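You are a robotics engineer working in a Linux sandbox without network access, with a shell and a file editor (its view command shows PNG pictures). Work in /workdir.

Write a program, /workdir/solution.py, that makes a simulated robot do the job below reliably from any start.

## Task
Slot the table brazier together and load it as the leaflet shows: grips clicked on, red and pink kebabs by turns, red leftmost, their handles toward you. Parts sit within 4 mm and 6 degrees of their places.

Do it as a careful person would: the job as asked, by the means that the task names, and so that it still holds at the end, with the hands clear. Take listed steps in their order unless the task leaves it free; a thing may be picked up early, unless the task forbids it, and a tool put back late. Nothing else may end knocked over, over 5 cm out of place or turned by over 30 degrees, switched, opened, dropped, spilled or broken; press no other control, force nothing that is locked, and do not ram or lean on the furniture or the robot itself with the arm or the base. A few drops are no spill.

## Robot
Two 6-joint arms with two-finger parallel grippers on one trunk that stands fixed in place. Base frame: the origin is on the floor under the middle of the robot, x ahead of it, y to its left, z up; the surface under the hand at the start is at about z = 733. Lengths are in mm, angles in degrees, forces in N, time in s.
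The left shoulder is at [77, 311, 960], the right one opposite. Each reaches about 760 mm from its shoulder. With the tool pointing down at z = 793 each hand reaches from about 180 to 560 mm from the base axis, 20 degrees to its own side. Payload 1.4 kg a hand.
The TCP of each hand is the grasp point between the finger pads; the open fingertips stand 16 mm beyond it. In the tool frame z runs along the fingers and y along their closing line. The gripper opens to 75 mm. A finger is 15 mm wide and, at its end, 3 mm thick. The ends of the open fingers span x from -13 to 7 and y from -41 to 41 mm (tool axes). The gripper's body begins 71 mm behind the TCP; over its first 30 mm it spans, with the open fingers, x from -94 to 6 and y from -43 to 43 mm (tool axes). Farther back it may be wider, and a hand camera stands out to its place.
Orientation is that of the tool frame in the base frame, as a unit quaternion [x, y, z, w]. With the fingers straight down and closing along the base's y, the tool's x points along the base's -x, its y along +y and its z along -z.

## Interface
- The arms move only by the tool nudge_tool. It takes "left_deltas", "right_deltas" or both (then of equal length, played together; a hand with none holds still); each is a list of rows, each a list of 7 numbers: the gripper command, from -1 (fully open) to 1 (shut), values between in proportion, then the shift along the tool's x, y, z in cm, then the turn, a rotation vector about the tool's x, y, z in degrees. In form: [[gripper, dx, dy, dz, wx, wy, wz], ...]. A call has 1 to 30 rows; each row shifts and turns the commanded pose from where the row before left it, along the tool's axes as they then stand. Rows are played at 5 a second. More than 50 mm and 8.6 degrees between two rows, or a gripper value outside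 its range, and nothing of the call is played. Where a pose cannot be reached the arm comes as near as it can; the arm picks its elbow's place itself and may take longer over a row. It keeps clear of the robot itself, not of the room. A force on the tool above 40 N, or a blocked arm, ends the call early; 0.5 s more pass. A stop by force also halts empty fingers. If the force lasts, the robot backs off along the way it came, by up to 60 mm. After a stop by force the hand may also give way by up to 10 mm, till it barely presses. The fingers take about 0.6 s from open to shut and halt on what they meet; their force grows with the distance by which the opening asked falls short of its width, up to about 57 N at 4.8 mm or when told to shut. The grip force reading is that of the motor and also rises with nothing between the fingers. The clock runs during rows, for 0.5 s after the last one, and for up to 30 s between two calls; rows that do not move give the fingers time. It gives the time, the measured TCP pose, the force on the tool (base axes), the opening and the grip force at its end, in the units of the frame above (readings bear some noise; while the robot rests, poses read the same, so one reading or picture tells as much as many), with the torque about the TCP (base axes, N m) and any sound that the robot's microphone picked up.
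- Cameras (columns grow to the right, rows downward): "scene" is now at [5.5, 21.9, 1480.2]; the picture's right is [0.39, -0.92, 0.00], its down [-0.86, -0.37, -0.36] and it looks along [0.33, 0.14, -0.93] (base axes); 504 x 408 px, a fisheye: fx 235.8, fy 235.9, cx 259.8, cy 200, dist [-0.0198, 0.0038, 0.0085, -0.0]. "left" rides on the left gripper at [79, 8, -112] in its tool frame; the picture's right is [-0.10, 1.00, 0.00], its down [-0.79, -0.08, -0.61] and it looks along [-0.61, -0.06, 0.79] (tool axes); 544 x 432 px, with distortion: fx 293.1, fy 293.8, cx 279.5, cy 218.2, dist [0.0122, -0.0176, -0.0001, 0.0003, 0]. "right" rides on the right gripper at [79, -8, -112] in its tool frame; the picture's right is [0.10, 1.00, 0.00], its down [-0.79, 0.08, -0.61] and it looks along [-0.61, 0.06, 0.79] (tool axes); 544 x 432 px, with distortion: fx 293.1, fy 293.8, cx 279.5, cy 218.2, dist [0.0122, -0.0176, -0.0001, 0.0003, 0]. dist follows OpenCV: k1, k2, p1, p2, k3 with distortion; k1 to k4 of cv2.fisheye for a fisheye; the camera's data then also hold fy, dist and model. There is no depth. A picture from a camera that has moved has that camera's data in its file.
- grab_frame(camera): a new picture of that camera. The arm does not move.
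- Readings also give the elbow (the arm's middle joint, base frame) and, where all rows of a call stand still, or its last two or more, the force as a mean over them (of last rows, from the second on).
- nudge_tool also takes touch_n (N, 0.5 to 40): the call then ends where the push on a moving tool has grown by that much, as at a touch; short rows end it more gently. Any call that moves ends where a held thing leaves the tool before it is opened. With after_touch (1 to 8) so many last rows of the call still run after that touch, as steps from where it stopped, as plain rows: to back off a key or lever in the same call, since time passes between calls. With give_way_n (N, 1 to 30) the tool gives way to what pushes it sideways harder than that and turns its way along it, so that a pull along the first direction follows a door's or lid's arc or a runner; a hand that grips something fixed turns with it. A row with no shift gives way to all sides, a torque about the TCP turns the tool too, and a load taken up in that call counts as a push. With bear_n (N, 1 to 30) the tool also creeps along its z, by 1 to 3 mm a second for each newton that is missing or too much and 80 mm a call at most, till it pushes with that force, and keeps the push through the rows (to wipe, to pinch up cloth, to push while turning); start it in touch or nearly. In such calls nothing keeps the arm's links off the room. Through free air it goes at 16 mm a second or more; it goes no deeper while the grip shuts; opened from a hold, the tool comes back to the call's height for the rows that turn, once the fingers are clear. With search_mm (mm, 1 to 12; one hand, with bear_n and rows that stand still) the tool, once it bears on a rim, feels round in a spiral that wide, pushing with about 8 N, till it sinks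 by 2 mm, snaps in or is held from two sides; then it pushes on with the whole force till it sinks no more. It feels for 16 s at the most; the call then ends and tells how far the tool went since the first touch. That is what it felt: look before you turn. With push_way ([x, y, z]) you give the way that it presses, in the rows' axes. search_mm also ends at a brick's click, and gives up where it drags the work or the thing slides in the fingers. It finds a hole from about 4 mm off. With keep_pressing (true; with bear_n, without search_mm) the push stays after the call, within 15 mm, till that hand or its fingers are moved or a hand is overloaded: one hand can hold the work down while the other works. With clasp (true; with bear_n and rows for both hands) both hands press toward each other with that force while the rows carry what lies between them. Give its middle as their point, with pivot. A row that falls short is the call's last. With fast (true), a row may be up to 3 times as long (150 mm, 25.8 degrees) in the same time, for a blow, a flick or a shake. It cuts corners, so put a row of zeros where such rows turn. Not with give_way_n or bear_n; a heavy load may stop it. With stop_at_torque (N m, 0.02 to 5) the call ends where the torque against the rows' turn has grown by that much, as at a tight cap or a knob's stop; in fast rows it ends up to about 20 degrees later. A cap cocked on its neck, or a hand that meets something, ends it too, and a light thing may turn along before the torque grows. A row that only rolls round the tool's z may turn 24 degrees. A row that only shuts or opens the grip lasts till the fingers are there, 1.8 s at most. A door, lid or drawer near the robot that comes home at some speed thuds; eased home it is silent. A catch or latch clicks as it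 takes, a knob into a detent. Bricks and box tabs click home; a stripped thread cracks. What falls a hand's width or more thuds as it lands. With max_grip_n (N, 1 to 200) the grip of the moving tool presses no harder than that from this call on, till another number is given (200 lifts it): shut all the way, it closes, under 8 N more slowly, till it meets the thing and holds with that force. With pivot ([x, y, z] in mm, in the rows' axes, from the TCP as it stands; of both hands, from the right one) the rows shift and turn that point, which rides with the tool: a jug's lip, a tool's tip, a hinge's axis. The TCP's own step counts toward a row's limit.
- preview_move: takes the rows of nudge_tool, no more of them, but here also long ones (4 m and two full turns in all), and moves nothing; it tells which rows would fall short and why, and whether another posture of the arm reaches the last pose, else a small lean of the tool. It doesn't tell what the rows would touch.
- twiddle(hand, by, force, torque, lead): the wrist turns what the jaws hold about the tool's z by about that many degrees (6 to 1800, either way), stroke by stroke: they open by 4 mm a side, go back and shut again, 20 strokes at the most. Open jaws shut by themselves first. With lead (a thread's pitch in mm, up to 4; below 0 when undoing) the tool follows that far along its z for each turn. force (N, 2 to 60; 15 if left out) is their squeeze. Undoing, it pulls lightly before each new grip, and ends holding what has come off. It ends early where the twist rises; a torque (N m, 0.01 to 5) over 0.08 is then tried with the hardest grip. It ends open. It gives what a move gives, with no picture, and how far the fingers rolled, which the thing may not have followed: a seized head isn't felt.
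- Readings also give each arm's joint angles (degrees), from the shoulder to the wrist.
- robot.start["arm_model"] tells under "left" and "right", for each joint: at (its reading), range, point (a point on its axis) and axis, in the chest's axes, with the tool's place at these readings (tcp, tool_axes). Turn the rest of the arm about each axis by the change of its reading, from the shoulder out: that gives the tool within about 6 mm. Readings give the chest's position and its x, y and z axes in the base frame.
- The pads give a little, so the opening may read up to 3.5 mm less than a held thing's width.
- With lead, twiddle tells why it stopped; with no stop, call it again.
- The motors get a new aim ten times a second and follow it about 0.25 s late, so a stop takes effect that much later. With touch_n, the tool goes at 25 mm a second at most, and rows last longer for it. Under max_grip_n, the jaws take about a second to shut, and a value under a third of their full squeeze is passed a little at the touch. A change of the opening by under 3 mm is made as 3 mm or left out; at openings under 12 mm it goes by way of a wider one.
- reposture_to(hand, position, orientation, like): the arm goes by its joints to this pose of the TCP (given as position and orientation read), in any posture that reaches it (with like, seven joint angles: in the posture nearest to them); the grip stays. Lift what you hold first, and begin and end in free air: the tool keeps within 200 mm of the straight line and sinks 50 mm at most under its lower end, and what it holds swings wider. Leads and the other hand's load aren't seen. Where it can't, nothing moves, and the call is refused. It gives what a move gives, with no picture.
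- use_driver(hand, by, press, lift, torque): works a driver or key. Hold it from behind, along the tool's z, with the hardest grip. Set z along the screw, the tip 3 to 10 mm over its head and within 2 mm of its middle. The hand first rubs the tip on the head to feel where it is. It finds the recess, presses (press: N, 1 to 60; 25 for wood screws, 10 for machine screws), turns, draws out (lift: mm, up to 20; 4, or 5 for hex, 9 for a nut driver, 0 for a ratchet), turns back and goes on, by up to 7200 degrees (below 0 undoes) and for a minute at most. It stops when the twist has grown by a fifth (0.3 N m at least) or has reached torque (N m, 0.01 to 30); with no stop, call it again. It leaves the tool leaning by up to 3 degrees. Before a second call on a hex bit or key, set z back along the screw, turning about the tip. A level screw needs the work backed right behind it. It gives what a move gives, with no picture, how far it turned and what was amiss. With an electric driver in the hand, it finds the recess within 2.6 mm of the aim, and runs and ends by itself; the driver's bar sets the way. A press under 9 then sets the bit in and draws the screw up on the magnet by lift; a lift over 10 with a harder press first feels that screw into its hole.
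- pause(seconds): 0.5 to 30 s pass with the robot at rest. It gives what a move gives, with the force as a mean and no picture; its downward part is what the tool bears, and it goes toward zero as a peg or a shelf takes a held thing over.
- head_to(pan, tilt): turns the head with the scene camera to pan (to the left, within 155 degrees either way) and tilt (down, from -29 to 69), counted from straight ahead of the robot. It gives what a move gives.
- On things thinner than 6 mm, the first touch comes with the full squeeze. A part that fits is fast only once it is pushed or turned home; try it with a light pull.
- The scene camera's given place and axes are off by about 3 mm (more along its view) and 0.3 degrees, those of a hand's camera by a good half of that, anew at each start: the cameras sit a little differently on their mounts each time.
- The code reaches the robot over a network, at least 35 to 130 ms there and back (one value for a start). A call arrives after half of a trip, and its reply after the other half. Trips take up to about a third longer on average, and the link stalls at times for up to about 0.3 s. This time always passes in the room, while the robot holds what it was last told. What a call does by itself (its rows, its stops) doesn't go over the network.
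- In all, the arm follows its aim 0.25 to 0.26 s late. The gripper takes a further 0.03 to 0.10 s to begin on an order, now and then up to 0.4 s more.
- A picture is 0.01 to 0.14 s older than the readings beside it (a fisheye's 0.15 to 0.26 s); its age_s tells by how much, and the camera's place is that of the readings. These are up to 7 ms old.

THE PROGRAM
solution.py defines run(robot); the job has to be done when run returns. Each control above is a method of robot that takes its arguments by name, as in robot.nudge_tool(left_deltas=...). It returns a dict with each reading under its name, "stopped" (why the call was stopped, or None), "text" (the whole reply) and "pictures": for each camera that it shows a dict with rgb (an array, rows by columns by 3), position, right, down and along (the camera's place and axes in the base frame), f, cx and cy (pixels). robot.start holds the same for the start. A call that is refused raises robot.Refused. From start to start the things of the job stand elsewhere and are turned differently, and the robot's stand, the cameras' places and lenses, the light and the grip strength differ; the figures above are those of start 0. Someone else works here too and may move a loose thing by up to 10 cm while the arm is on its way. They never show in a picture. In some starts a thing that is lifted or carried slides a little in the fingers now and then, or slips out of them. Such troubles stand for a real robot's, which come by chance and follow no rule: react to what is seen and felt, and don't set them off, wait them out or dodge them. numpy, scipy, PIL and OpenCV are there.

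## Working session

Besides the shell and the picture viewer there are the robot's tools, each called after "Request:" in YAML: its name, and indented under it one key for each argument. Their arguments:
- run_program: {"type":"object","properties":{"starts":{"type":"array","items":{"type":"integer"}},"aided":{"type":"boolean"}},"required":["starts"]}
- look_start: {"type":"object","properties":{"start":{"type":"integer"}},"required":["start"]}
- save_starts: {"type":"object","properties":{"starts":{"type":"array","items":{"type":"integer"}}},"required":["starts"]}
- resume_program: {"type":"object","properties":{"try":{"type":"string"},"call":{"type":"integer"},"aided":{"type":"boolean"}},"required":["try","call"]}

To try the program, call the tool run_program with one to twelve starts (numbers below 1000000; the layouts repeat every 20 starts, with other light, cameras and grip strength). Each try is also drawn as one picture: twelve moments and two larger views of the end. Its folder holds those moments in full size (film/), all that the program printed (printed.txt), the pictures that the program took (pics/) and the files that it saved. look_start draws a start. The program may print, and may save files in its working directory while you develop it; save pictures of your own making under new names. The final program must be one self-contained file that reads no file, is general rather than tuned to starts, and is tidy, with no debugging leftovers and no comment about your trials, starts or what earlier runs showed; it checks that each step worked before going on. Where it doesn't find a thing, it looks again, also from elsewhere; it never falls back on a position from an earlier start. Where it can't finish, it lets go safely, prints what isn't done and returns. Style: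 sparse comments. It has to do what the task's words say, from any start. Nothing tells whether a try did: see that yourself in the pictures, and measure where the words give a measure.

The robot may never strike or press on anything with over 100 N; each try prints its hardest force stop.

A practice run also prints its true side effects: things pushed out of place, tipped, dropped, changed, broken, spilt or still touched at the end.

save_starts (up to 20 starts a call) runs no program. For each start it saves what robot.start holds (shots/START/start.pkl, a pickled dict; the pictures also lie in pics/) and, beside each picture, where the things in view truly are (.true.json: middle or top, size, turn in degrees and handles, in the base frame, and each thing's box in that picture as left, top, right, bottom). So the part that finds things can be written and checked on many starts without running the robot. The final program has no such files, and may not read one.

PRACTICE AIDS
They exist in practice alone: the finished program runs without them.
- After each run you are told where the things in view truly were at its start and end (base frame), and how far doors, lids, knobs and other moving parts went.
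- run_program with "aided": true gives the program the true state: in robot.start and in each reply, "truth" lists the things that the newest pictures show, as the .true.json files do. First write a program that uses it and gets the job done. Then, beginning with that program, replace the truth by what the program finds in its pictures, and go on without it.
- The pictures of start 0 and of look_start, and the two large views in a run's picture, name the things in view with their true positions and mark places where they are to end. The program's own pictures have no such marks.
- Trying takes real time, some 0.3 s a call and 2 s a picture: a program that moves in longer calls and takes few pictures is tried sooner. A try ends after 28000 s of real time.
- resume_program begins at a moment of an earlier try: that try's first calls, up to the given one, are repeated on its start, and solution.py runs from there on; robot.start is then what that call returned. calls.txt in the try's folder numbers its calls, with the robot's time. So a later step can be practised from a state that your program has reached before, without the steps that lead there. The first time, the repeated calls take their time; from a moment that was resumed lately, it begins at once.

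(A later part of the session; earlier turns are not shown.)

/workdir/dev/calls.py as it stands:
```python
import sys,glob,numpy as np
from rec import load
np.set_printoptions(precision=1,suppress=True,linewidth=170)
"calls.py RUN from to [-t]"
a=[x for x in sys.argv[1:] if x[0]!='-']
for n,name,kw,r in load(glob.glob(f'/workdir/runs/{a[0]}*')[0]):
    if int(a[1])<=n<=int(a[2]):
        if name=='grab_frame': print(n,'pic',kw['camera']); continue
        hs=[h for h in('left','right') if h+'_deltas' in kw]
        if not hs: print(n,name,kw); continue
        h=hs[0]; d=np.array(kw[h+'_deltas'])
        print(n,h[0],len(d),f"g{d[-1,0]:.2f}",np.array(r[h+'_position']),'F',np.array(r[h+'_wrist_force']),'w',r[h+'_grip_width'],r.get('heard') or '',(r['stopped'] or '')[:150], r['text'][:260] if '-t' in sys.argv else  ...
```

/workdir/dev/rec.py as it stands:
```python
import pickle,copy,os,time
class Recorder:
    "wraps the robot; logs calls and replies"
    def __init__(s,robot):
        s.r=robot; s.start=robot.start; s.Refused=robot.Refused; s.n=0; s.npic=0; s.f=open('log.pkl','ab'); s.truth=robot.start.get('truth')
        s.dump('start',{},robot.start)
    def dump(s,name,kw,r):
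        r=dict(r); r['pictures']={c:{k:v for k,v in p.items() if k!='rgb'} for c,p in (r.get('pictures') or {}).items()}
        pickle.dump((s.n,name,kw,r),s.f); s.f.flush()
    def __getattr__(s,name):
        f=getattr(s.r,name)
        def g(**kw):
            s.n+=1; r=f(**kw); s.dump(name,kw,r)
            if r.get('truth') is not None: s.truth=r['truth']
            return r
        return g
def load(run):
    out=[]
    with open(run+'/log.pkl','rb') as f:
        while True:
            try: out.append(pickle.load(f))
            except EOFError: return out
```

```bash
cd /workdir; cat src/h_grasps.py; cat src/d_vision.py
```

```text
from g_looking import *  # DEV


# ---------------------------------------------------------------- grasps

X_AXIS, Y_AXIS = np.eye(3)[:2]
GRASP = np.dtype([("pose", float, (4, 4)), ("held", float, (4, 4)), ("style", "U5")] + [
    (field, float) for field in ("cost", "give", "run", "push", "lift", "width", "opening", "force")])
TIP_GAP = 1.5


def span(limit, step):
    return np.arange(-limit, limit + 1, step)


def grasp(pose, held, style, cost, width, opening, give=0.0, run=12.0, push=0.0, lift=40.0, force=200):
    """The tool comes along its z for `run`, to `pose` on the thing and `push` beyond; once lifted, it is at `held`."""
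    return tuple(map(locals().get, GRASP.names))


def pinches(points, closing, leans, bite, width, opening, cost=0.0, style="flat", at=np.eye(4), **more):
    """Tool poses on a thing. The fingertips reach `bite` past a point, or up to `give` less where the table is in
    the way, and lean from the thing's upright about the closing line."""
    rows = []
    for (k, point), y, lean in itertools.product(enumerate(points), (closing, -closing), leans):
        T = at @ frame(np.cross(UP, y), y, -UP, point) @ turn("y", lean) @ shift(z=bite - 16)
        rows.append(grasp(T, T, style, cost + 0.5 * (k > 0), width, opening, **more))
    return rows


def ledge_pinches():
    """Pinches on the ledge of a fallen end plate. Taken askew, the plate turns square to the pads as it lifts."""
    rows = []
    for face, sign, skew, lean in itertools.product((1, -1), (1, -1), span(35, 5), span(45, 15)):
        y, z = sign * UP, -face * Y_AXIS
        square = frame(np.cross(y, z), y, z, (0, face * 9.5, LEDGE - 2))
        T = square @ turn("x", skew) @ turn("y", lean)
        width = 4 * np.cos(skew * DEG) + 12.5 * abs(np.sin(skew * DEG))
        opening = 2 * round(max(width + 9, 19) / 2)
        tips = np.array(list(itertools.product((-5.5, 6.5), (-opening / 2 - 3, opening / 2 + 3), (16,))))
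        depth = ((face * carry(T, tips)[:, 1]).min() - 2) / -(face * T[1, 2])
        push = (opening - width) / 2 * abs(np.tan(skew * DEG)) + 2
        held = square @ turn("y", lean) @ shift(z=-10 - abs(skew) / 10)
        cost = 2 + (skew / 18) ** 2 + (lean / 40) ** 2
        rows.append(grasp(T @ shift(z=depth), held, "skew", cost, 4, opening, push=push, lift=75))
    return rows


def rims(*places):
    return [shift(x, 0, z) @ turn("y", angle) for x, z, angle in places]


FEET = rims((0, 0, 180), (60, 0, 180), (-60, 0, 180))
END_RIMS = rims((90, 15, 90), (-90, 15, -90), (0, TAB_TOP, 0), (46, 95, 0), (-46, 95, 0), (79, 95, 0), (-79, 95, 0))
TEETH = rims(*[(x, 75, 0) for x in span(76, 38)])


def rim_pinches(places):
    """Pinches on the raised rims of a fallen plate, askew like those on a ledge."""
    rows = []
    for rim, skew in itertools.product(places, (22, 29, 36, 43, -22, -29, -36, -43)):
        for square, *_ in pinches([(0, 0, 0)], Y_AXIS, span(40, 20), 14, 3, 20, at=rim):
            T = square @ shift(z=9) @ turn("x", skew) @ shift(z=-9)
            cost = 2.5 + (skew / 20) ** 2 + (skew / 40) ** 20 + abs(rim[0, 3]) / 60
            rows.append(grasp(T, square, "skew", cost, 3, 20, run=28, lift=110))
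    return rows


FOOT_PINCHES = [row for rim in FEET for row in pinches([(0, 0, 0)], Y_AXIS, span(40, 20), 24, 3, 24, 1, at=rim)]
GRASPS = dict(
    base=pinches([(x, y, 14) for x in (0, 60, -60) for y in (101, -101)], Y_AXIS, span(20, 10), 3, 3, 22)
    + pinches([(x, 0, 14) for x in (148.5, -148.5)], X_AXIS, span(20, 10), 3, 3, 22),
    end_plate=pinches([(0, 0, 96), (35, 0, 80), (-35, 0, 80)], Y_AXIS, span(50, 10), 8, 3, 24)
    + pinches([(0, 0, 110)], X_AXIS, span(40, 10), 8, 30, 46, 1.5, "edge")
    + FOOT_PINCHES + ledge_pinches() + rim_pinches(FEET + END_RIMS),
    side_plate=pinches([(0, 0, 55), (38, 0, 55), (-38, 0, 55)], Y_AXIS, span(54, 9), 10, 3, 22)
    + FOOT_PINCHES + rim_pinches(FEET + TEETH),
    grate=pinches([(0, 0, 19)], X_AXIS, span(32, 8), 11, 5.5, 28),
    briquette=[row for opening, cost in ((60, 0), (48, 0.8)) for row in pinches(
        [(0, 0, 0), (22, 0, 0), (-22, 0, 0)], Y_AXIS, span(60, 10), 11, 36, opening, cost, "edge", give=7, force=20)]
    + [row for roll, width in ((0, 36), (30, 31), (-30, 31)) for row in pinches(
        [(x, 0, 0) for x in (0, 15, -15, 30, -30)], Y_AXIS, span(40, 20), 1, width, width + 10, 3, "edge",
        turn("x", roll), force=20)],
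    grip=pinches([(0, 0, 16)], Y_AXIS, span(40, 10), 11, 13, 30, give=4)
    + [row for at in turn("x", [90, -90]) for row in
       pinches([(0, 0, 0)], X_AXIS, span(30, 10), 6, 60, 75, 0, "ends", shift(z=10) @ at, give=5)
       + pinches([(0, 0, 0)], Y_AXIS, span(15, 15), 6, 26, 42, 0, "width", shift(z=13) @ at, give=5)]
    + pinches([(0, 0, 0)], X_AXIS, span(40, 10), 8, 60, 75, 2, "ends", shift(z=6) @ turn("x", 180)),
    red_kebab=pinches([(-112, 0, 0), (-125, 0, 0)], Y_AXIS, span(48, 8), 11, 16.5, 32, give=4, force=22)
    + [row for bite, cost in ((9, 4), (1, 5)) for row in pinches(
        [(-20, 0, 0), (-41, 0, 0)], Y_AXIS, span(48, 12), bite, 28, 40, cost, "edge", force=6)],
    # Mince dents under any grip that could hold the skewer level by its handle.
    pink_kebab=[row for roll, bite, cost in ((0, 11, 0), (0, 6, 1.2), (10, 6, 2), (-10, 6, 2), (0, 1, 5))
                for row in pinches([(-20, 0, 0), (-41, 0, 0)], Y_AXIS, span(48, 8), bite, 23, 32, cost, "edge",
                                   turn("x", roll), give=max(bite - 5, 0), force=4)])


@functools.lru_cache
def sound_grasps(kind):
    def sound(g):
        hand, own = hand_shape("left", g.opening), carry(inv(g.pose @ shift(z=g.push)), SHAPES[kind].skin)
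        body = inside(hand, own[own[:, 2] < -67]).min(initial=9)
        return body > 1 and inside(SHAPES[kind], carry(g.pose, hand.skin)).min() > 0.2

    choices = np.array(GRASPS[kind], GRASP).view(np.recarray)
    return choices[list(map(sound, choices))]


def grasps(kind):
    """The grasps in which the open hand keeps clear of the thing itself."""
    return sound_grasps(kind).copy()


def lowest(hand, tools, openings):
    """Height over the table of the open hand's lowest corner."""
    out = np.zeros(len(tools))
    for size in set(openings):
        out[openings == size] = carry(tools[openings == size], hand_shape(hand, size).corners)[..., 2].min(-1)
    return out - TABLE


def grasps_at(hand, kind, T):
    """The grasps on a thing at T that its support leaves room for."""
    choices = grasps(kind)
    tools = T @ choices.pose
    height = carry(T, SHAPES[kind].corners)[:, 2].min() - TABLE
    support = height * (height > 2) * (choices.give > 0)
    back = np.maximum(support + TIP_GAP - lowest(hand, tools, choices.opening), 0) / np.maximum(-tools[:, 2, 2], 1e-3)
    choices.cost[(choices.style == "skew") & (T[2, 2] > 0.9)] = np.inf
    choices.cost += np.where((back <= choices.give) & (tools[:, 2, 2] < -0.3), 0.2 * back, np.inf)
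    retreat = shift(z=-np.minimum(back, choices.give))
    choices.pose, choices.held = choices.pose @ retreat, choices.held @ retreat
    return choices


def grounded(shape, T):
    return shift(z=TABLE - carry(T, shape.corners)[..., 2].min(-1)) @ T


def settled(shape, T):
    """The pose that a thing left nearly upright on the table rocks into."""
    return grounded(shape, shift(*T[:3, 3]) @ turn("z", heading(T)) if T[2, 2] > 0.9 else T)


def headroom(belief, name, T, tools):
    """The lift that brings the fingertips clear of the thing's top."""
    return carry(T, belief.shape(name).corners)[:, 2].max() - carry(tools, [(0, 0, 16)])[..., 0, 2] + 15


def tilt(tools):
    return np.arccos(np.clip(-tools[..., 2, 2], -1, 1)) / DEG


def awkwardness(belief, hand, tools, lifted, least=2.5):
    """Cost of working with the tool in these poses; infinite out of reach."""
    spare = np.minimum(belief.solve(hand, tools)[1], belief.solve(hand, lifted)[1])
    clear = body_room(carry(tools, [(86, 0, -119)]))[..., 0] > 12
    return np.where(clear & (spare > least), (tilt(tools) / 40) ** 2 + 8 / np.maximum(spare, 1), np.inf)


def rate(belief, hand, name, T, choices, rise=0.0, least=2.5, tightest=2.0):
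    """Cost of each grasp while the thing is at T; infinite where it cannot be done."""
    tools = T @ choices.pose
    lifted = shift(z=np.maximum(headroom(belief, name, T, tools), np.maximum(choices.lift, rise))) @ tools
    cost = awkwardness(belief, hand, tools @ shift(z=choices.push), lifted @ shift(z=choices.push), least)
    possible = np.isfinite(cost + choices.cost) & (lowest(hand, tools, choices.opening) > 0)
    cost[~possible] = np.inf
    ignore = [name, OTHER[hand]] + ["tray"] * ("kebab" in name)
    for size in set(choices.opening[possible]):
        k = np.flatnonzero((choices.opening == size) & possible)
        poses = np.array([tools[k], lifted[k], tools[k] @ shift(z=-choices.run[k])][:2 + (choices.run[k].max() > 12)])
        room = clearance(belief, hand, poses, size, ignore, {}, 12, 12).min(0)
        cost[k] += np.where(room > tightest, 0.2 * (12 - room), np.inf)
    return cost


def straddles(belief, names, tools, openings):
    """Whether a rim of one of the named things would come between the fingertips."""
    tips = np.column_stack(grid((-5.5, 6.5), np.linspace(-0.55, 0.55, 25), 16))
    tips = np.einsum("nij,npj->npi", tools[:, :3, :3], tips * (1 + np.outer(openings - 1, Y_AXIS))[:, None])
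    return distance_to(belief, names, tips + tools[:, None, :3, 3] + 2 * UP, 5).min(1) < 0


def burden(belief, name, others):
    """Cost for other things that lie in the way of lifting this one."""
    lifted = carry(shift(z=np.arange(8, 60, 2.5)) @ belief.pose(name), belief.shape(name).skin)
    return min((distance_to(belief, set(others) - {name}, lifted, 5) < 0).sum() / 4, 20)


def taking_costs(giver, hold, local, choices, costs):
    """Adds to the costs of the other hand's grasps for nearness to a hand that holds the thing at `local`."""
    costs = np.array(costs)
    for size in set(choices.opening[np.isfinite(costs)]):
        k = np.flatnonzero((choices.opening == size) & np.isfinite(costs))
        tools = local @ choices.pose[k] @ shift(z=[[0], [-25], [-50]])
        points = carry(tools, hand_shape(OTHER[giver], size).skin)
        apart = np.min([inside(hand_shape(giver, w), points).min((0, 2)) for w in (hold.width, hold.opening)], 0)
        costs[k] += np.where(apart > 7.5, 30 / np.maximum(apart, 1), np.inf)
    return costs
from c_belief import *  # DEV


# ---------------------------------------------------------------- vision

TO_RGB = np.array([[1, 1, 1], [2 / 3, -1 / 3, -1 / 3], [1 / 3, 1 / 3, -2 / 3]])
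TO_COLOUR = np.linalg.inv(TO_RGB)
# Brightness, hue and saturation, weighted so that shadows count for little.
METRIC = np.array([[0.8, 0, 0], [0, 4.5, 0.8], [0, -2.25, 1.6]])
TO_FEATURE = (TO_COLOUR @ METRIC).astype(np.float32)


def sample(image, uv):
    flat = np.asarray(uv, np.float32).reshape(-1, 2)
    maps = np.pad(flat, ((0, -len(flat) % 1024), (0, 0))).reshape(-1, 1024, 2)
    out = cv2.remap(image, maps, None, cv2.INTER_LINEAR, borderMode=cv2.BORDER_REPLICATE)
    return out.reshape(-1, *image.shape[2:])[:len(flat)].reshape(uv.shape[:-1] + image.shape[2:])


class View:
    """One picture with its lens."""

    def __init__(self, camera, picture):
        self.camera, self.key = camera, (camera, "mount")
        self.rgb = np.ascontiguousarray(picture["rgb"], np.float32)
        self.log = np.log(self.rgb + 8)
        self.features = self.log @ TO_FEATURE
        self.size = np.array(self.rgb.shape[1::-1])
        self.focal = np.array([picture["f"], picture.get("fy", picture["f"])], float)
        self.centre = np.array([picture["cx"], picture["cy"]], float)
        self.dist = np.r_[picture.get("dist", []), np.zeros(5)]
        self.fisheye = "fish" in str(picture.get("model"))

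    def project(self, X):
        """Pixels of points given in the camera's frame."""
        k = self.dist
        if self.fisheye:
            r = np.maximum(norm(X[..., :2]), 1e-6)
            t = np.minimum(np.arctan2(r, X[..., 2]), 1.5)
            xy = X[..., :2] * (t * (1 + k[0] * t ** 2 + k[1] * t ** 4 + k[2] * t ** 6 + k[3] * t ** 8) / r)[..., None]
        else:
            x, y = np.moveaxis(np.clip(X[..., :2] / np.maximum(X[..., 2:], 1e-3), -50, 50), -1, 0)
            r = np.minimum(x * x + y * y, 2)
            f = 1 + k[0] * r + k[1] * r ** 2 + k[4] * r ** 3
            xy = np.stack([x * f + 2 * k[2] * x * y + k[3] * (r + 2 * x * x),
                           y * f + 2 * k[3] * x * y + k[2] * (r + 2 * y * y)], -1)
        return xy * self.focal + self.centre

    def inside(self, uv, border=5):
        return ((uv > border) & (uv < self.size - 1 - border)).all(-1)


def cast(belief, camera, eye, points, skip=(), grow=1.5):
    """For rays from the eye through the points: where each enters and leaves each solid (1 is the point)."""
    names = [n for n in list(belief.things) + list(HANDS) if n not in skip]
    S = belief.solids(names)
    pad = np.repeat(np.where(np.isin(S.owners, HANDS), grow, -0.3), S.counts)
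    room = (pad - S.planes @ np.r_[eye, 1]).astype(np.float32)
    slope = (points - eye).astype(np.float32) @ S.planes[:, :3].T.astype(np.float32)
    t = room / np.where(np.abs(slope) < 1e-6, np.float32(1e-6), slope)
    enter = np.maximum.reduceat(np.where(slope <= -1e-6, t, np.float32(-1e6)), S.starts, 1)
    leave = np.minimum.reduceat(np.where(slope > -1e-6, t, np.float32(1e6)), S.starts, 1)
    hit = (enter < leave) & (leave > 0)
    if camera in HANDS:
        hit[:, np.flatnonzero(S.owners == camera)[belief.shape(camera).body:]] = False
    return np.where(hit, enter, np.inf), leave, S


def behind_arms(belief, camera, eye, points):
    balls = np.vstack([arm_spheres(hand, belief.pose(hand)) for hand in HANDS if hand != camera]) - eye
    rays = unit(points - eye)
    along = np.clip(rays @ balls.T, 0, norm(points - eye)[:, None])
    return (norm(along[..., None] * rays[:, None] - balls) < np.resize(ARM_RADII, len(balls))).any(1)


def visible_edges(belief, view, names):
    """Points on the things' edges that the camera should see, with the contrast expected across each."""
    if not names:
        return None
    C = belief.pose(view.key)
    eye, rows = C[:3, 3], []
    for k, name in enumerate(names):
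        T, s = belief.pose(name), belief.shape(name).samples
        X = carry(T, s[:, :3])
        along, n1, n2 = (s[:, i:i + 3] @ T[:3, :3].T for i in (3, 6, 9))
        ray, scale = unit(eye - X), view.focal[0] / norm(eye - X)
        f1, f2 = (n1 * ray).sum(1), (n2 * ray).sum(1)
        crease = (f1 > 0) & (f2 > 0)
        keep = np.where(crease, np.minimum(f1 * s[:, 12], f2 * s[:, 13]) * scale > 3, np.maximum(f1, f2) > 0)
        keep &= view.inside(view.project(carry(inv(C), X))) & (np.abs((along * ray).sum(1)) < 0.97)
        rows.append(np.c_[s, X, along, n1 + n2, scale, crease, np.full(len(s), k)][keep])
    rows = np.vstack(rows)
    if not len(rows):
        return None
    X, owner = rows[:, 17:20], rows[:, 28].astype(int)
    enter, leave, S = cast(belief, view.camera, eye, X)
    depth = norm(X - eye)[:, None]
    own = S.owners == np.array(names)[owner][:, None]
    ahead = (enter - 1) * depth < -1.0
    blocking = ahead & ~(own & (((1 - leave) * depth < 1) & ((leave - enter) * depth < 8)
                                | np.isin(S.owners, HANDS)))
    behind = np.where(ahead | (own & ((enter - 1) * depth < 5)), np.inf, enter)
    to_table = (TABLE - eye[2]) / np.minimum(X[:, 2] - eye[2], -1e-6)
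    foot = eye + (X - eye) * to_table[:, None]
    ground = np.where((np.abs(foot[:, 0] - 530) < 320) & (np.abs(foot[:, 1]) < 650), WOOD, ANY)
    backdrop = np.where(behind.min(1) < to_table, S.colours[behind.argmin(1)], ground)
    colour = rows[:, 15].astype(int)
    contrast = (COLOURS[backdrop] - COLOURS[colour]) @ METRIC
    contrast[(rows[:, 27] > 0) | (backdrop == ANY) | (colour == ANY) | (norm(contrast) < 0.4)] = 0
    keep = ~blocking.any(1) & ~behind_arms(belief, view.camera, eye, X)
    if not keep.any():
        return None
    rows, X, owner = rows[keep], X[keep], owner[keep]
    uv = view.project(carry(inv(C), X))
    tangent = view.project(carry(inv(C), X + rows[:, 20:23])) - uv
    across = unit(tangent)[:, ::-1] * (1, -1)
    across *= np.where(((view.project(carry(inv(C), X + rows[:, 23:26])) - uv) * across).sum(1) < 0, -1, 1)[:, None]
    pixels = norm(tangent) * rows[:, 14]
    line = np.unique(owner * 10000 + rows[:, 16], return_inverse=True)[1]
    length = np.bincount(line, pixels)[line]
    count = pixels / length * np.minimum(length / 10, np.sqrt(length / 10))
    return SimpleNamespace(names=names, owner=owner, local=rows[:, :3], across=across, contrast=contrast[keep],
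                           count=count, sigma=np.hypot(0.4, rows[:, 16] % 1 * 10 * rows[:, 26]), uv=uv)


def linearise(belief, view, E, basis):
    """Pixels of the edge points, and their derivatives along the columns of a basis of the state."""
    C, camera = belief.locate(view.key)
    uv, D = np.zeros((len(E.owner), 2)), np.zeros((len(E.owner), 2, basis.shape[1]))
    for k, name in enumerate(E.names):
        mine = E.owner == k
        if mine.any():
            T, G = belief.locate(name)
            X = carry(inv(C) @ T, E.local[mine])
            twist = adjoint(inv(C)) @ (G - camera) @ basis
            uv[mine] = view.project(X)
            lens = np.stack([view.project(X + 0.1 * e) - uv[mine] for e in np.eye(3)], -1) * 10
            D[mine] = lens @ (twist[:3] + DEG * np.cross(twist[3:].T, X[:, None]).transpose(0, 2, 1))
    return uv, D


def rough_matches(view, E, uv, D):
    """Annealed random search for steps that lay the edges on the picture's; the best few that differ."""
    rng = np.random.default_rng(0)
    _, reach, axes = np.linalg.svd(D.reshape(-1, D.shape[2]) / np.sqrt(len(uv)), full_matrices=False)
    if reach[0] < 1.0:
        return np.zeros((1, D.shape[2]))
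    axes, reach = axes[reach > 0.5][:8], reach[reach > 0.5][:8]
    weight = E.count * np.where(norm(E.contrast) > 0, 1, 0.6)
    pick = np.searchsorted(np.cumsum(weight), (np.arange(200) + 0.5) * weight.sum() / 200)
    pick, times = np.unique(pick, return_counts=True)
    weight = times / 200 * min(weight.sum(), 40) * 1.5
    move = (D[pick] @ axes.T).astype(np.float32).reshape(-1, len(axes))
    signed, way = norm(E.contrast[pick]) > 0, (unit(E.contrast[pick]) / 0.35).astype(np.float32)
    scale = float(np.clip(reach[0] / 3, 1.3, 7))
    z = rng.normal(size=(int(np.clip(60 * np.prod(1 + reach / scale), 400, 9000)), len(axes))) * 1.25
    z[0] = 0
    while True:
        soft = cv2.GaussianBlur(view.features, (0, 0), scale * 0.55)
        at = uv[pick].astype(np.float32) + (z.astype(np.float32) @ move.T).reshape(len(z), -1, 2)
        off = (E.across[pick] * scale).astype(np.float32)
        step = sample(soft, at + off) - sample(soft, at - off)
        fit = np.tanh(np.where(signed, np.einsum("pnc,nc->pn", step, way),
                               np.sqrt(np.einsum("pnc,pnc->pn", step, step)) / 0.35))
        z = z[np.argsort(0.35 * (z ** 2).sum(1) - fit @ weight)]
        best = []
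        while len(z) and len(best) < 30:
            best.append(z[0])
            z = z[norm((z - z[0]) * reach) > (2.0 if scale == 1 else 0.8 * scale)]
        if scale == 1:
            return np.array(best[:4]) @ axes
        scale = max(scale / 1.45, 1)
        z = np.repeat(best, 8 + 120 // np.arange(2, len(best) + 2), 0)
        z = np.vstack([best, z + rng.normal(size=z.shape) * np.minimum(scale / reach / 2, 0.6)])


def find_peaks(view, E, uv):
    """Offsets and strengths of the picture's edges across each model edge."""
    t = np.arange(-6, 6.01, 0.5)
    along = E.across[:, ::-1] * (1, -1)
    at = uv[:, None] + t[:, None] * E.across[:, None]
    profile = sum(sample(view.rgb, at + s * along[:, None]) for s in (-1.5, -0.5, 0.5, 1.5)) / 4
    slope = (profile[:, 3:] - profile[:, :-3]) / (profile.mean(1, keepdims=True) + 12) @ TO_FEATURE
    signed = (norm(E.contrast) > 0)[:, None]
    r = np.where(signed, (slope * unit(E.contrast)[:, None]).sum(2), norm(slope))
    a, b, c = r[:, :-2], r[:, 1:-1], r[:, 2:]
    offset = t[1:-4] + 0.75 + 0.25 * (a - c) / np.minimum(a - 2 * b + c, -1e-6)
    strength = np.clip((b - np.where(signed, 0.04, 0.07)) / np.maximum(0.15, 0.7 * b.max(1, keepdims=True)), 0, 1)
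    peak = (b > a) & (b >= c)
    return np.where(peak, offset, 99), np.where(peak, strength, 0)


def refine(belief, view, E, start, basis, z):
    """Robust least squares from one rough match."""
    for widths in ((1.8, 1.5, 1.3), (1.3, 1.1, 1.0), (1.0, 0.9, 0.9)):
        belief.x = start + basis @ z
        if widths[0] > 1.5:
            E = visible_edges(belief, view, E.names) or E
        uv, D = linearise(belief, view, E, basis)
        J = np.einsum("nk,nkr->nr", E.across, D)
        offset, strength = find_peaks(view, E, uv)
        origin, index = z, np.arange(len(uv))
        for width in widths:
            miss = offset - (J @ (z - origin))[:, None]
            match = strength / (1 + (miss / (width * E.sigma[:, None] / 0.6)) ** 2) ** 2
            best = match.argmax(1)
            weight = match[index, best] * E.count / E.sigma ** 2
            information = np.eye(len(z)) + (J.T * weight) @ J
            z = np.linalg.solve(information, (J.T * weight) @ (offset[index, best] + J @ origin))
    agree = (np.minimum(2 * strength, 1) * (np.abs(miss) < 2 * E.sigma[:, None])).max(1)
    share = E.count * np.where(norm(E.contrast) > 0, 1, 0.5)
    close = (agree + match[index, best]) @ share / share.sum() / 2
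    return SimpleNamespace(z=z, spread=np.linalg.inv(information), seen=E.count.sum(), close=close,
                           quality=agree @ share / share.sum())


def fit(belief, view, names, least=0.55):
    """Lays the things' edges on the picture and updates the belief if they agree."""
    E = visible_edges(belief, view, names)
    if E is None or E.count.sum() < 3:
        return SimpleNamespace(ok=False, moved=False, seen=0.0, quality=0.0, step=0.0)
    H = np.vstack([belief.relative(name, view.key)[1] for name in names])
    variance, axes = np.linalg.eigh(H @ belief.P @ H.T)
    basis = belief.P @ H.T @ (axes[:, variance > 1e-6] / np.sqrt(variance[variance > 1e-6]))
    start, seen = belief.x.copy(), E.count.sum()
    matches = rough_matches(view, E, *linearise(belief, view, E, basis))
    modes = [refine(belief, view, E, start, basis, z) for z in matches]
    score = np.array([min(10 + 1.5 * seen, 70) * m.close * min(m.seen / seen, 1) ** 0.3 - m.z @ m.z / 2 for m in modes])
    best, odds = modes[score.argmax()], np.exp(score - score.max())
    best.step, best.moved = norm(best.z), False
    best.ok = best.quality > least and best.step < 6.5
    belief.x = start + basis @ best.z * best.ok
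    if best.ok:
        doubt = sum(p * np.outer(m.z - best.z, m.z - best.z) for p, m in zip(odds / odds.sum(), modes))
        belief.P -= basis @ (np.eye(len(best.z)) - best.spread - doubt) @ basis.T
    return best


def track(belief, view, name, slack=None):
    """Fits a thing where it is believed to be and, if that agrees badly, with more freedom."""
    before = belief.x.copy(), belief.P.copy()
    tight = fit(belief, view, [name])
    if slack is None or tight.seen < 8 or tight.quality > 0.78:
        return tight
    after = belief.x, belief.P
    belief.x, belief.P = before
    belief.loosen(name, *slack)
    loose = fit(belief, view, [name])
    if loose.ok and loose.quality > tight.quality + 0.1 and loose.seen > 0.6 * tight.seen:
        loose.moved = True
        return loose
    belief.x, belief.P = after
    return tight
```

```bash
cd /workdir/dev; cat driver.py | head -150; cat go.sh; ls ../runs | tail -12
```

```text
import sys,os; sys.path[:0]=['/workdir/src','/workdir/dev']
import traceback
from j_job import *
from hook import *
notes(); watch(Watcher)
RESUME=None
STEPS=999
DROPS={}
TOPPLE={}
OFFSET={}
UNTIL=99
class Dev(Job):
    steps=0; doom=None; tested=set(); dice=np.random.default_rng(int(os.getcwd().split('start')[-1])+1000*int(os.getcwd().split('/')[-1][:3]))
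    def step(s):
        checkpoint(s,' '.join(map(short,list(s.placed)[-1:]))+f" clock {s.reply['clock']:.0f} "+(errs(s.belief,s.robot.truth) if s.robot.truth else ''))
        Dev.steps+=1
        if Dev.steps>STEPS or len(s.placed)>=UNTIL: raise KeyboardInterrupt
        return Job.step(s)
    def seize(s,hand,name,g):
        Dev.doom=None; Job.seize(s,hand,name,g)
        if name not in Dev.tested and Dev.dice.random()<DROPS.get(KINDS[name],0):
            Dev.doom=30. if Dev.dice.random()<0.3 else Dev.dice.uniform(80,380)
        Dev.tested.add(name)
    def carry_on(s,hand,name,due):
        if KINDS[name] in TOPPLE and s.belief.things[name].parent:
            ang=TOPPLE.pop(KINDS[name]); B=s.belief; sh=B.shape(name); local=inv(B.relative(name,hand)[0])
            x,y,a=Dev.dice.uniform((230,-150,0),(560,520,360),(8000,3)).T
            rest=shift(x,y)@turn('z',a); P=shift(z=8)@grounded(sh,rest@turn('x',ang))
            room=floor_room(B,set(B.things)-{name},carry(grounded(sh,rest@turn('x',90)),sh.skin)).min(1)
            ok=np.argsort(-room*((B.solve(hand,P@local)[1]>5)&(B.solve(hand,shift(z=90)@P@local)[1]>5)))[:200]
            k=next(k for k in ok if clearance(B,hand,P[k]@local)>1)
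            s.go(hand,shift(z=60)@P[k]@local); s.glide(hand,P[k]@local); log('    TOPPLE',to_vector(P[k]))
            s.jaws(hand,70); s.glide(hand,shift(z=80)@B.pose(hand)); s.jaws(hand,0,6); raise Setback('toppled')
        return Job.carry_on(s,hand,name,due)
    def put(s,hand,name,place):
        if KINDS[name] not in OFFSET: return Job.put(s,hand,name,place)
        p=copy.copy(place); p.pose=place.pose@shift(*OFFSET.pop(KINDS[name])); log('    OFFSET',name)
        Job.put(s,hand,name,p); s.placed[name]=place
    def play(s,hand,commands,**o):
        B=s.belief
        if Dev.doom is not None and B.held(hand) and commands.any():
            P=forward(hand,commands); way=np.r_[0,np.cumsum(gap(P[:-1],P[1:])[0])]
            if way[-1]>Dev.doom:
                k=int(np.searchsorted(way,Dev.doom)); Dev.doom=None
                Job.play(s,hand,commands[:k+1],**o); s.command[hand]=commands[k]; s.aim[hand]=B.joints[hand]
                log('    DROP',B.held(hand),centre(B,B.held(hand)[0]))
                s.jaws(hand,min(75,B.opening[hand]+30)); s.jaws(hand,0,6)
                return 'the held thing left the tool'
            Dev.doom-=way[-1]
        return Job.play(s,hand,commands,**o)
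def run(robot):
    R=Dev(Recorder(robot))
    if RESUME: restore(R,*RESUME)
    try: R.work()
    except KeyboardInterrupt: pass
    except Exception: log(traceback.format_exc())
    checkpoint(R,'end')
#!/bin/bash
# usage: go.sh [run ck [steps]]  -> writes the dev driver as solution.py
cd /workdir; cp dev/driver.py solution.py
if [ -n "$2" ]; then sed -i "s/^RESUME=None/RESUME=('$(basename runs/$1*)',$2)/" solution.py; fi
if [ -n "$3" ]; then sed -i "s/^STEPS=999/STEPS=$3/" solution.py; fi
grep -E "^(RESUME|STEPS)" solution.py
if [ -n "$DROPS" ]; then sed -i "s/^DROPS={}/DROPS=dict($DROPS)/" solution.py; grep ^DROPS solution.py; fi

if [ -n "$TOPPLE" ]; then sed -i "s/^TOPPLE={}/TOPPLE=dict($TOPPLE)/" solution.py; grep ^TOPPLE solution.py; fi
if [ -n "$OFFSET" ]; then sed -i "s/^OFFSET={}/OFFSET=dict($OFFSET)/" solution.py; grep ^OFFSET solution.py; fi
if [ -n "$UNTIL" ]; then sed -i "s/^UNTIL=99/UNTIL=$UNTIL/" solution.py; grep ^UNTIL solution.py; fi
053_start65
053_start67
053_start76
053_start77
054_start61
054_start63
054_start64
054_start69
054_start71
054_start72
054_start74
054_start88
```

```bash
cd /workdir/dev; python3 lg.py 054_start64 | grep -v "^fills\|doubt" | cut -c1-220 | sed -n 1,140p
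```

```text
CK 0 clock 0 t=0
  end plates {'end_plate1': (0.5069463135794364), 'end_plate2': (0.7313787115726185)}
CK 40 clock 87 t=144
  slide [482.3 83.7] -85.83578798589127 [15. 23. 31. 40. 31. 23.] [2.1]
  at grasp [1. 0.9 0.2]
  closed 2.9 [1.1 -0.5 -0. 0.1 0.3 -0. ]
  slid [-1.1 0. 1.5 0. 0.4 0.1] [-0.5 -0.1 0.2 0.5 -3.5 -1.6]
CK 57 clock 134 t=180
  choose ('left', 'end_plate2') flat [1.4 0. 103.9 179.3 0. -15.7] 0.8
  at grasp [-0.4 -0.1 0.6]
  closed 2.9 [-0.2 -0.2 0.4 -0. -0.2 0. ]
  in hand 2.9 [-1.1 0. 0.7 -0.3 -0.3 0.1]
CK 68 clock 152 t=194
  put end_plate2 left ('end_plate', 0) [0.3 inf]
  blind [-0.9 -0.1 27.7 0. -0.2 0.3]
  mouth [-1.3 0.3 28.2 0. -0.4 0.3] [0.4 0.2 0.3 0.1 0.2 0.1]
  dip (0, 0) [0.9 -0.9 9.8 -0.5 0.3 -0.2] [-1.3 -0.1 -0.1]
  down [0.6 -1.1 -1.2 -0.5 0.2 -0.2] [-0.9 0.1 1.8]
  placed [0.6 0.1 -0.7 -0. 0.1 -0. ]
CK 81 E2 clock 172 t=218
  choose ('left', 'end_plate1') skew [3.4 21.7 36.3 -13.4 -132.9 102. ] 11.9
  at grasp [0.7 0.2 2.4]
  closed 7.3 [-1.2 -1.3 -2.3 -0.2 0.2 -0.4]
  in hand 4.8 [-0.6 -0.6 2.6 1.7 -0. 0.4]
CK 90 E2 clock 190 t=233
  put end_plate1 left ('end_plate', 1) [inf inf]
  taking [0.6 1.6 1.4]
  closed 2.9 [0.8 -0.7 -1.2 -0.2 0. 0.1]
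CK 105 E2 clock 216 t=265
  put end_plate1 right ('end_plate', 1) [inf 0.9]
  blind [-1.1 0. 28. -0.1 0.3 0.1]
  mouth [-1.1 0. 28.7 -0. 0.2 0.1] [0.4 0.3 0.2 0.2 0.2 0.1]
  dip (0, 0) [-0. -0.4 10.1 -0.1 -0.1 0.2] [-0.2 -0.2 0.1]
  down [-0.6 0. -1.3 -0.1 -0.1 0.3] [-0.8 0.1 1.7]
  placed [-0.7 -0. -1. 0.3 -0.1 -0. ]
CK 120 E1 clock 237 t=290
  choose ('left', 'side_plate1') flat [0.9 0. 60.9 179.4 0. -14.1] 0.6
  at grasp [0.1 0.7 -0.7]
  closed 2.9 [1.1 -0.1 -0.9 0.1 -0.1 0. ]
  DROP ['side_plate1'] [392.4 432. 803.8]
  !! f_motion.Setback: side_plate1 did not come along fetch:347 pick:86
CK 135 E1 clock 265 S1:319/32 t=314
  put side_plate1 left ('side_plate', 0) [0.4 inf]
  blind [0. -0.9 71.7 -0.1 0. -0.3]
  mouth [-0.4 -1.5 72.7 -0.2 0.1 0.1] [2.2 0.3 1.9 0.2 1.5 0.3]
  dip (0, 0) [-0.8 -0.3 54.5 0.4 0.3 0. ] [0.7 -0.6 -0.5]
  halt 42 [-2. 0.3 41.9 0.4 0.4 -0.1]
  halt [0.6 -0.5 42.9 -0.4 -0. 0. ]
  down [0.2 0.6 -4.6 0.1 -0.3 -0.1] [-0.5 -0.1 -1.6]
  !! f_motion.Lost: lost sight of side_plate1 carry_on:34 carry_on:309 put:36 put:266
  fallen side_plate1 [413.8 83.6 809.4] 3 [485. 137. 755. 74. -15. -29.] 0.48 [487. 132. 766. -30. -114. 105.] 0.45 [490. 119. 755. 74. -20. -29.] 0.51 [495. 137. 741. 85. 
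  fallen side_plate1 [413.8 83.6 809.4] 5 [487. 140. 760. 78. -18. -28.] 0.49 [491. 110. 749. 85. -22. -23.] 0.46 [490. 126. 753. 84. -22. -27.] 0.47 [488. 126. 758. 73. -1
CK 176 S1 clock 353 t=415
  choose ('left', 'side_plate2') flat [0.9 0. 60.9 179.4 0. -14.1] 0.7
  at grasp [-1.8 -0.8 -0. ]
  closed 2.9 [-0.4 -0.8 0.2 -0.4 -0.2 0. ]
  DROP ['side_plate2'] [445.9 429.1 803.6]
  !! f_motion.Setback: side_plate2 did not come along fetch:347 pick:86
  fallen side_plate1 [447.4 455.5 734.5] 3 [410. 455. 734. 69. 69. 69.] 0.41 [441. 515. 794. 100. -73. -38.] 0.31 [395. 447. 767. 67. 84. 88.] 0.37 [406. 417. 756. 51. 78. 
  fallen side_plate1 [413.8 83.6 809.4] 5 [410. 455. 734. 69. 69. 69.] 0.42 [434. 101. 750. -39. -6. -4.] 0.42 [435. 84. 754. -53. 4. 6.] 0.44 [432. 92. 757. -51. -9. -8.] 
  fallen side_plate2 [447.8 429. 808.6] 3 [576. -549. 805. 1. -180. 0.] 0.00 [447. 431. 738. -3. 3. -90.] 0.75 [410. 394. 749. -27. 30. -85.] 0.51 [466. 393. 778. 86. -86. 
CK 217 E1 clock 454 t=515
  choose ('left', 'side_plate2') flat [0.9 0. 60.9 179.4 0. -14.1] 0.8
  at grasp [0.8 -0.4 -0.7]
  closed 2.9 [-0.9 0.1 -1.3 0.2 -0.1 -0.2]
  in hand 2.9 [-0.7 -0. -1.5 -0.2 -0.1 0. ]
CK 225 E1 clock 473 t=529
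  put side_plate2 left ('side_plate', 0) [0.4 inf]
  blind [-0.5 -0.2 73.5 0.2 0.1 0.2]
  mouth [-2.3 -0.1 73.9 0.2 0. -0.1] [0.4 0.2 0.3 0.1 0.1 0.1]
  dip (0, 0) [-1.2 0. 57. -0.2 0.1 -0. ] [-0.2 -1.1 2.1]
  halt 42 [-1.1 0.3 42.2 -0.2 0.1 -0.1]
  halt [0.5 -0. 42.4 0. 0.2 0.1]
  down [0.4 0.6 -1. 0.3 -0.3 -0.1] [-0.4 0.2 2. ]
  placed [-0.1 0.5 -0.6 0.3 -0.2 -0. ]
CK 243 S2 clock 501 t=567
  choose ('right', 'side_plate1') flat [54.9 0. 6.1 0. -40. 0. ] 10.3
  at grasp [0. -1. 1.]
  closed 0.0 [0.1 0.5 0.7 -0.2 0.3 -0.2]
  !! f_motion.Setback: missed side_plate1 fetch:347 pick:82 seize:20 seize:78
CK 262 S2 clock 534 S1:655/87 t=589
  choose ('right', 'side_plate1') flat [57.3 0. 7.5 0. -20. 0. ] 10.2
  at grasp [-1.1 -0.4 -1.2]
  closed 0.0 [0.6 1.2 -1.1 -0.1 -0. 0.1]
  !! f_motion.Setback: missed side_plate1 fetch:347 pick:82 seize:20 seize:78
CK 276 S2 clock 553 S1:656/87 t=601
  choose ('right', 'side_plate1') flat [-5.1 0. 6.1 0. -40. 0. ] 10.6
  at grasp [-1.7 0.9 -0.6]
  closed 0.0 [-0.3 0.4 0.1 -0. 0. -0.2]
  !! f_motion.Setback: missed side_plate1 fetch:347 pick:82 seize:20 seize:78
CK 291 S2 clock 575 S1:656/86 t=616
  choose ('right', 'side_plate1') flat [-5.1 0. 6.1 0. -40. 0. ] 12.5
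  at grasp [-0.5 0.4 -1. ]
  closed 0.0 [-0.5 0.1 -0.4 0.1 0.1 0.1]
  !! f_motion.Setback: missed side_plate1 fetch:347 pick:82 seize:20 seize:78
CK 307 S2 clock 597 S1:656/86 t=632
  choose ('right', 'side_plate1') flat [57.3 0. 7.5 0. -20. 0. ] 12.3
  at grasp [0.8 -0. 0.5]
  closed 0.0 [2.2 0.7 0.4 -0.2 0.3 -0.2]
  !! f_motion.Setback: missed side_plate1 fetch:347 pick:82 seize:20 seize:78
CK 321 S2 clock 616 S1:656/87 t=645
  choose ('right', 'side_plate1') skew [0.9 3.4 -1. 21.1 -39.5 7.7] 14.4
  !! f_motion.Lost: lost sight of side_plate1 fetch:347 pick:82 seize:20 seize:65 confirm:27
CK 330 S2 clock 634 S1:656/86 t=658
  choose ('right', 'side_plate1') flat [54.9 0. 6.1 0. -40. 0. ] 14.0
  at grasp [0.2 -0.3 -1.3]
  closed 0.0 [-0.3 0.5 -1.5 -0.1 -0.2 -0.1]
  !! f_motion.Setback: missed side_plate1 fetch:347 pick:82 seize:20 seize:78
CK 341 end t=670
```

```bash
cd /workdir/dev; python3 calls.py 054_start64 124 140 | cut -c1-260; grep -n "left the tool" -r ../runs/05[0-3]*/calls.txt | head; sed -n 120,140p ../runs/054_start64/calls.txt | cut -c1-250
```

```text
124 pic left
125 l 2 g0.41 [387.2 430.  845. ] F [-1.  -0.8 -1.3] w 22.8   
126 l 6 g0.41 [387.2 429.8 814.3] F [-0.8 -0.1  2.1] w 22.8   
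127 l 3 g0.41 [387.6 432.9 800.2] F [ 1.3 -1.3  2.5] w 22.8   
128 l 1 g1.00 [387.4 433.4 800.2] F [-1.4 -1.7  2.2] w 2.9   
129 l 4 g1.00 [388.9 435.  827.7] F [ 4.1  0.1 -7.3] w 2.9   
130 l 1 g0.12 [389.5 435.2 828.6] F [ 0.6  0.2 -3.1] w 32.8   
131 l 1 g1.00 [389.7 435.3 829.7] F [-0.5 -0.6  0.2] w 2.9   
132 l 9 g1.00 [392.8 436.1 855.5] F [-1.   0.1 -2. ] w 0.0  stopped in row 5 (left hand): the held thing left the tool; the commanded pose is now the measured one 
133 l 16 g1.00 [ 138.2  415.4 1003.6] F [1.2 1.4 1.7] w 0.0   
134 head_to {'pan': 0, 'tilt': 58}
135 pic scene
136 l 25 g1.00 [419.9  76.3 917.2] F [-5.5  4.  -1.2] w 0.0   
137 pic left
138 l 7 g1.00 [419.4  74.4 914.4] F [ 5.1 -3.9  0.1] w 0.0   
139 r 26 g0.36 [330.6  -5.1 890.8] F [ 0.2 -0.5  2.6] w 23.8   
140 l 3 g1.00 [417.6  75.6 898.6] F [-2.   1.3  1.1] w 0.0   
120 237.1 s grab_frame
121 241.5 s nudge_tool
122 242.3 s nudge_tool
123 247.6 s nudge_tool
124 247.6 s grab_frame
125 248.8 s nudge_tool
126 250.6 s nudge_tool
127 251.8 s nudge_tool
128 252.7 s nudge_tool
129 254.1 s nudge_tool
130 255.1 s nudge_tool
131 258.2 s nudge_tool
132 259.4 s nudge_tool
133 263.5 s nudge_tool
134 264.6 s head_to
135 264.7 s grab_frame
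136 270.7 s nudge_tool
137 270.7 s grab_frame
138 273.0 s nudge_tool
139 278.9 s nudge_tool
140 280.1 s nudge_tool
```

```bash
cd /workdir/dev; cat t58.py | head -40; cat t12.py | head -60; cat hook.py | head -120
```

```text
# prior belief minus truth for things per picture
from hook import *
from rec import load
import glob
run=glob.glob(f'/workdir/runs/{sys.argv[1]}*')[0]; lo,hi=int(sys.argv[2]),int(sys.argv[3])
for n,name,kw,r in load(run):
    if lo<=n<=hi and r.get('truth') and name=='grab_frame' and os.path.exists(f'{run}/obs/{n}.pk'):
        c,p,b0,B,txt=pickle.load(open(f'{run}/obs/{n}.pk','rb')); A=pickle.loads(b0); out=[]
        for m in B.things:
            k=B.things[m].kind
            ts=[np.array(t['centre'],float) for t in r['truth'] if KIND.get(t['name'])==k]
            if ts and m in A.things and k in('side_plate','base','briquette','end_plate'):
                d=[carry(X.pose(m),[X.shape(m).middle])[0] for X in (A,B)]
                t=min(ts,key=lambda t:norm(t-d[0]))
                if norm(t-d[0])<40: out.append(f"{short(m)}{'h' if B.things[m].parent in HANDS else ''}{(d[0]-t).round().astype(int)}>{(d[1]-t).round().astype(int)}")
        print(n,c[0],B.joints['left'].round(),' '.join(out).replace('  ',' '))
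from mock import *
from j_job import *
def load(run,n):
    R=Job(Mock(19)); R.__dict__.update(pickle.load(open(glob.glob(f'/workdir/runs/{run}*/ck{n}.pk')[0],'rb'))); return R
import glob
def why(B,h,name,T,G,rise=0,top=8):
    tools=T@G.pose; lifted=shift(z=np.maximum(headroom(B,name,T,tools),np.maximum(G.lift,rise)))@tools
    c=awkwardness(B,h,tools,lifted)+G.cost
    for k in np.argsort(c)[:top]:
        if np.isfinite(c[k]):
            pts=carry(np.array([tools[k],lifted[k]]),hand_shape(h,G.opening[k]).skin)
            d={n:distance_to(B,[n],pts).min().round(1) for n in B.things if n!=name}
            print(h,k,c[k].round(1),G.pose[k][:3,3],G.pose[k][:3,2],'low',lowest(h,tools[k:k+1],G.opening[k:k+1]),{n:float(v) for n,v in d.items() if v<9},clearance(B,h,np.array([tools[k],lifted[k]]),G.opening[k],(name,OTHER[h]),{},12,12))
if __name__=='__main__':
    R=load('021',205); B=R.belief; name='briquette1'
    for h in HANDS:
        why(B,h,name,B.pose(name),grasps_at(h,'briquette',B.pose(name)),top=3)
        for p in R.places(STAGES[3]): why(B,h,name,B.pose('base')@p.pose,grasps('briquette'),90,4)
import sys,os,time,pickle; sys.path[:0]=['/workdir/src','/workdir/dev']
import d_vision, g_looking
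from draw import *
from rec import Recorder
np.set_printoptions(precision=1,suppress=True,linewidth=170)
LOG=None; T0=time.time()
def log(*a):
    global LOG
    if LOG is None: LOG=open('dev.log','a')
    print(*a,file=LOG,flush=True)
def truth_things(B,truth,sig=1.5,seed=0):
    cnt={}; rng=np.random.default_rng(seed)
    for t in truth:
        k,T=true_pose(t); sg=[sig,sig,.3,.1,.1,1]
        if 'plate' in k: sg=[sig,sig,.5,1,.3,1]
        if k in('grate','briquette','grip'): T[2,3]+=TABLE-carry(T,SHAPES[k].corners)[:,2].min()
        if t['tilt']>45: sg=[sig,.5,sig,.5,1,.5] if k=='grip' else [2,2,2,2,2,2]
        if 'kebab' in k:
            sg=[2,sig,.5,3,1,1]; T[2,3]=751.7
        cnt[k]=cnt.get(k,0)+1; n=k if k in('base','grate') else f'{k}{cnt[k]}'; B.put(n,k,T,sg)
        if k=='end_plate' and t['tilt'] in(98,99) and t['centre'][2]<=745: snap(B,n)
    sp=min(B.named('side_plate'),key=lambda n:B.pose(n)[0,3])
    B.put('rack','rack',shift(*B.pose(sp)[:2,3],TABLE)@turn('z',-90),[1]*6)
    kb=B.named('red_kebab','pink_kebab')
    B.put('tray','tray',shift(*np.mean([carry(B.pose(n),[[-35,0,0]])[0] for n in kb],0)[:2],TABLE)@turn('z',heading(B.pose(kb[0]))),[2,2,.3,.1,.1,1])
    B.fence=np.array([B.pose('tray')[1,3]-380,B.pose('rack')[1,3]+450])
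def watch(cls):
    "logs each observation and keeps picture + belief"
    pic,obs=cls.picture,cls.observe
    def picture(s,c):
        s._view=pic(s,c); s._before=pickle.dumps(slim(s.belief)); return s._view
    def observe(s,c,focus=(),*a,**k):
        r=obs(s,c,focus,*a,**k); n=s.robot.n
        txt=' '.join(f"{short(n_)}{'*' if n_ in focus else ''}:{f.seen:.0f}/{f.quality*100:.0f}/{f.step:.1f}" for n_,f in r.items())
        log(f'  [{n}] {c[0].upper()} {txt}')
        v=s._view; os.makedirs('obs',exist_ok=True)
        pickle.dump((c,dict(rgb=v.rgb.astype('u1'),f=v.focal[0],fy=v.focal[1],cx=v.centre[0],cy=v.centre[1],dist=v.dist,model='fish' if v.fisheye else ''),s._before,slim(s.belief),txt),open(f'obs/{n}.pk','wb'))
        return r
    cls.picture,cls.observe=picture,observe
def slim(B):
    import copy; B=copy.copy(B); return B
def short(n): return {'end_':'E','side':'S','grat':'G','briq':'Q','grip':'g','red_':'r','pink':'p','base':'B','tray':'T'}.get(n[:4],n)+(n[-1] if n[-1].isdigit() else '')
def checkpoint(R,tag=''):
    d={k:v for k,v in R.__dict__.items() if k not in('robot','_view','_before','reply','view','shots')}
    pickle.dump(d,open(f'ck{R.robot.n}.pk','wb')); log(f'CHECKPOINT {R.robot.n} {tag} t={time.time()-T0:.0f}')
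def restore(R,run,n):
    R.__dict__.update(pickle.load(open(f'/workdir/runs/{run}/ck{n}.pk','rb'))); R.robot.n=n; up(R.belief); R.take(R.robot.start)
    for p in R.placed.values(): p.__dict__.setdefault('on','base')
def state(R,h):
    r=R.reply; return f"lag{R.lag(h)} F{np.array(r[h+'_wrist_force'])} w{r[h+'_grip_width']} gf{r[h+'_gripper_force']} {r['stopped'] or ''}"
def snap(B,name):
    T=B.pose(name); p=T[:3,3]
    W=shift(p[0],p[1],0)@turn('z',heading(T))@turn('x',99.0); W[2,3]+=TABLE-carry(W,B.shape(name).corners)[:,2].min()
    B.put(name,'end_plate',W,[.2]*6); B.loosen(name,[1.5,1.5,0,0,0,1],shift(*carry(W,[(0,0,62)])[0]))
def upgrade(R):
    B=R.belief
    up(B)
def up(B):
    if not hasattr(B,'pressing'): B.pressing=dict.fromkeys(HANDS,0.0)
    if not hasattr(B,'quirky'):
        B.quirky=dict.fromkeys(HANDS,np.zeros(6))
        for h in HANDS: B.renew((h,'quirk'),[.01]*6)
    return B
def tr(R,key):
    return [(t['centre'],t['yaw'],t['tilt']) for t in R.robot.truth if key in t['name']]

def err(B,n,tr):
    k=B.things[n].kind; T=B.pose(n); c=carry(T,[SHAPES[k].middle])[0]
    ts=[true_pose(t)[1] for t in tr if KIND.get(t['name'])==k]
    if not ts: return ''
    W=min(ts,key=lambda W:norm(carry(W,[SHAPES[k].middle])[0]-c))
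    return f"{norm(carry(W,[SHAPES[k].middle])[0]-c):.0f}/{abs(wrap(heading(T)-heading(W),180)):.0f}"+(f"/{np.arccos(np.clip(T[:3,2]@W[:3,2],-1,1))/DEG:.0f}" if k in('grip','end_plate') else '')
def errs(B,tr): return ' '.join(f'{short(n)}:{err(B,n,tr)}' for n in B.things if err(B,n,tr))
def notes():
    for m in ('g_looking','i_handling','j_job'): __import__(m).note=lambda *a:log('   ',*a)
```

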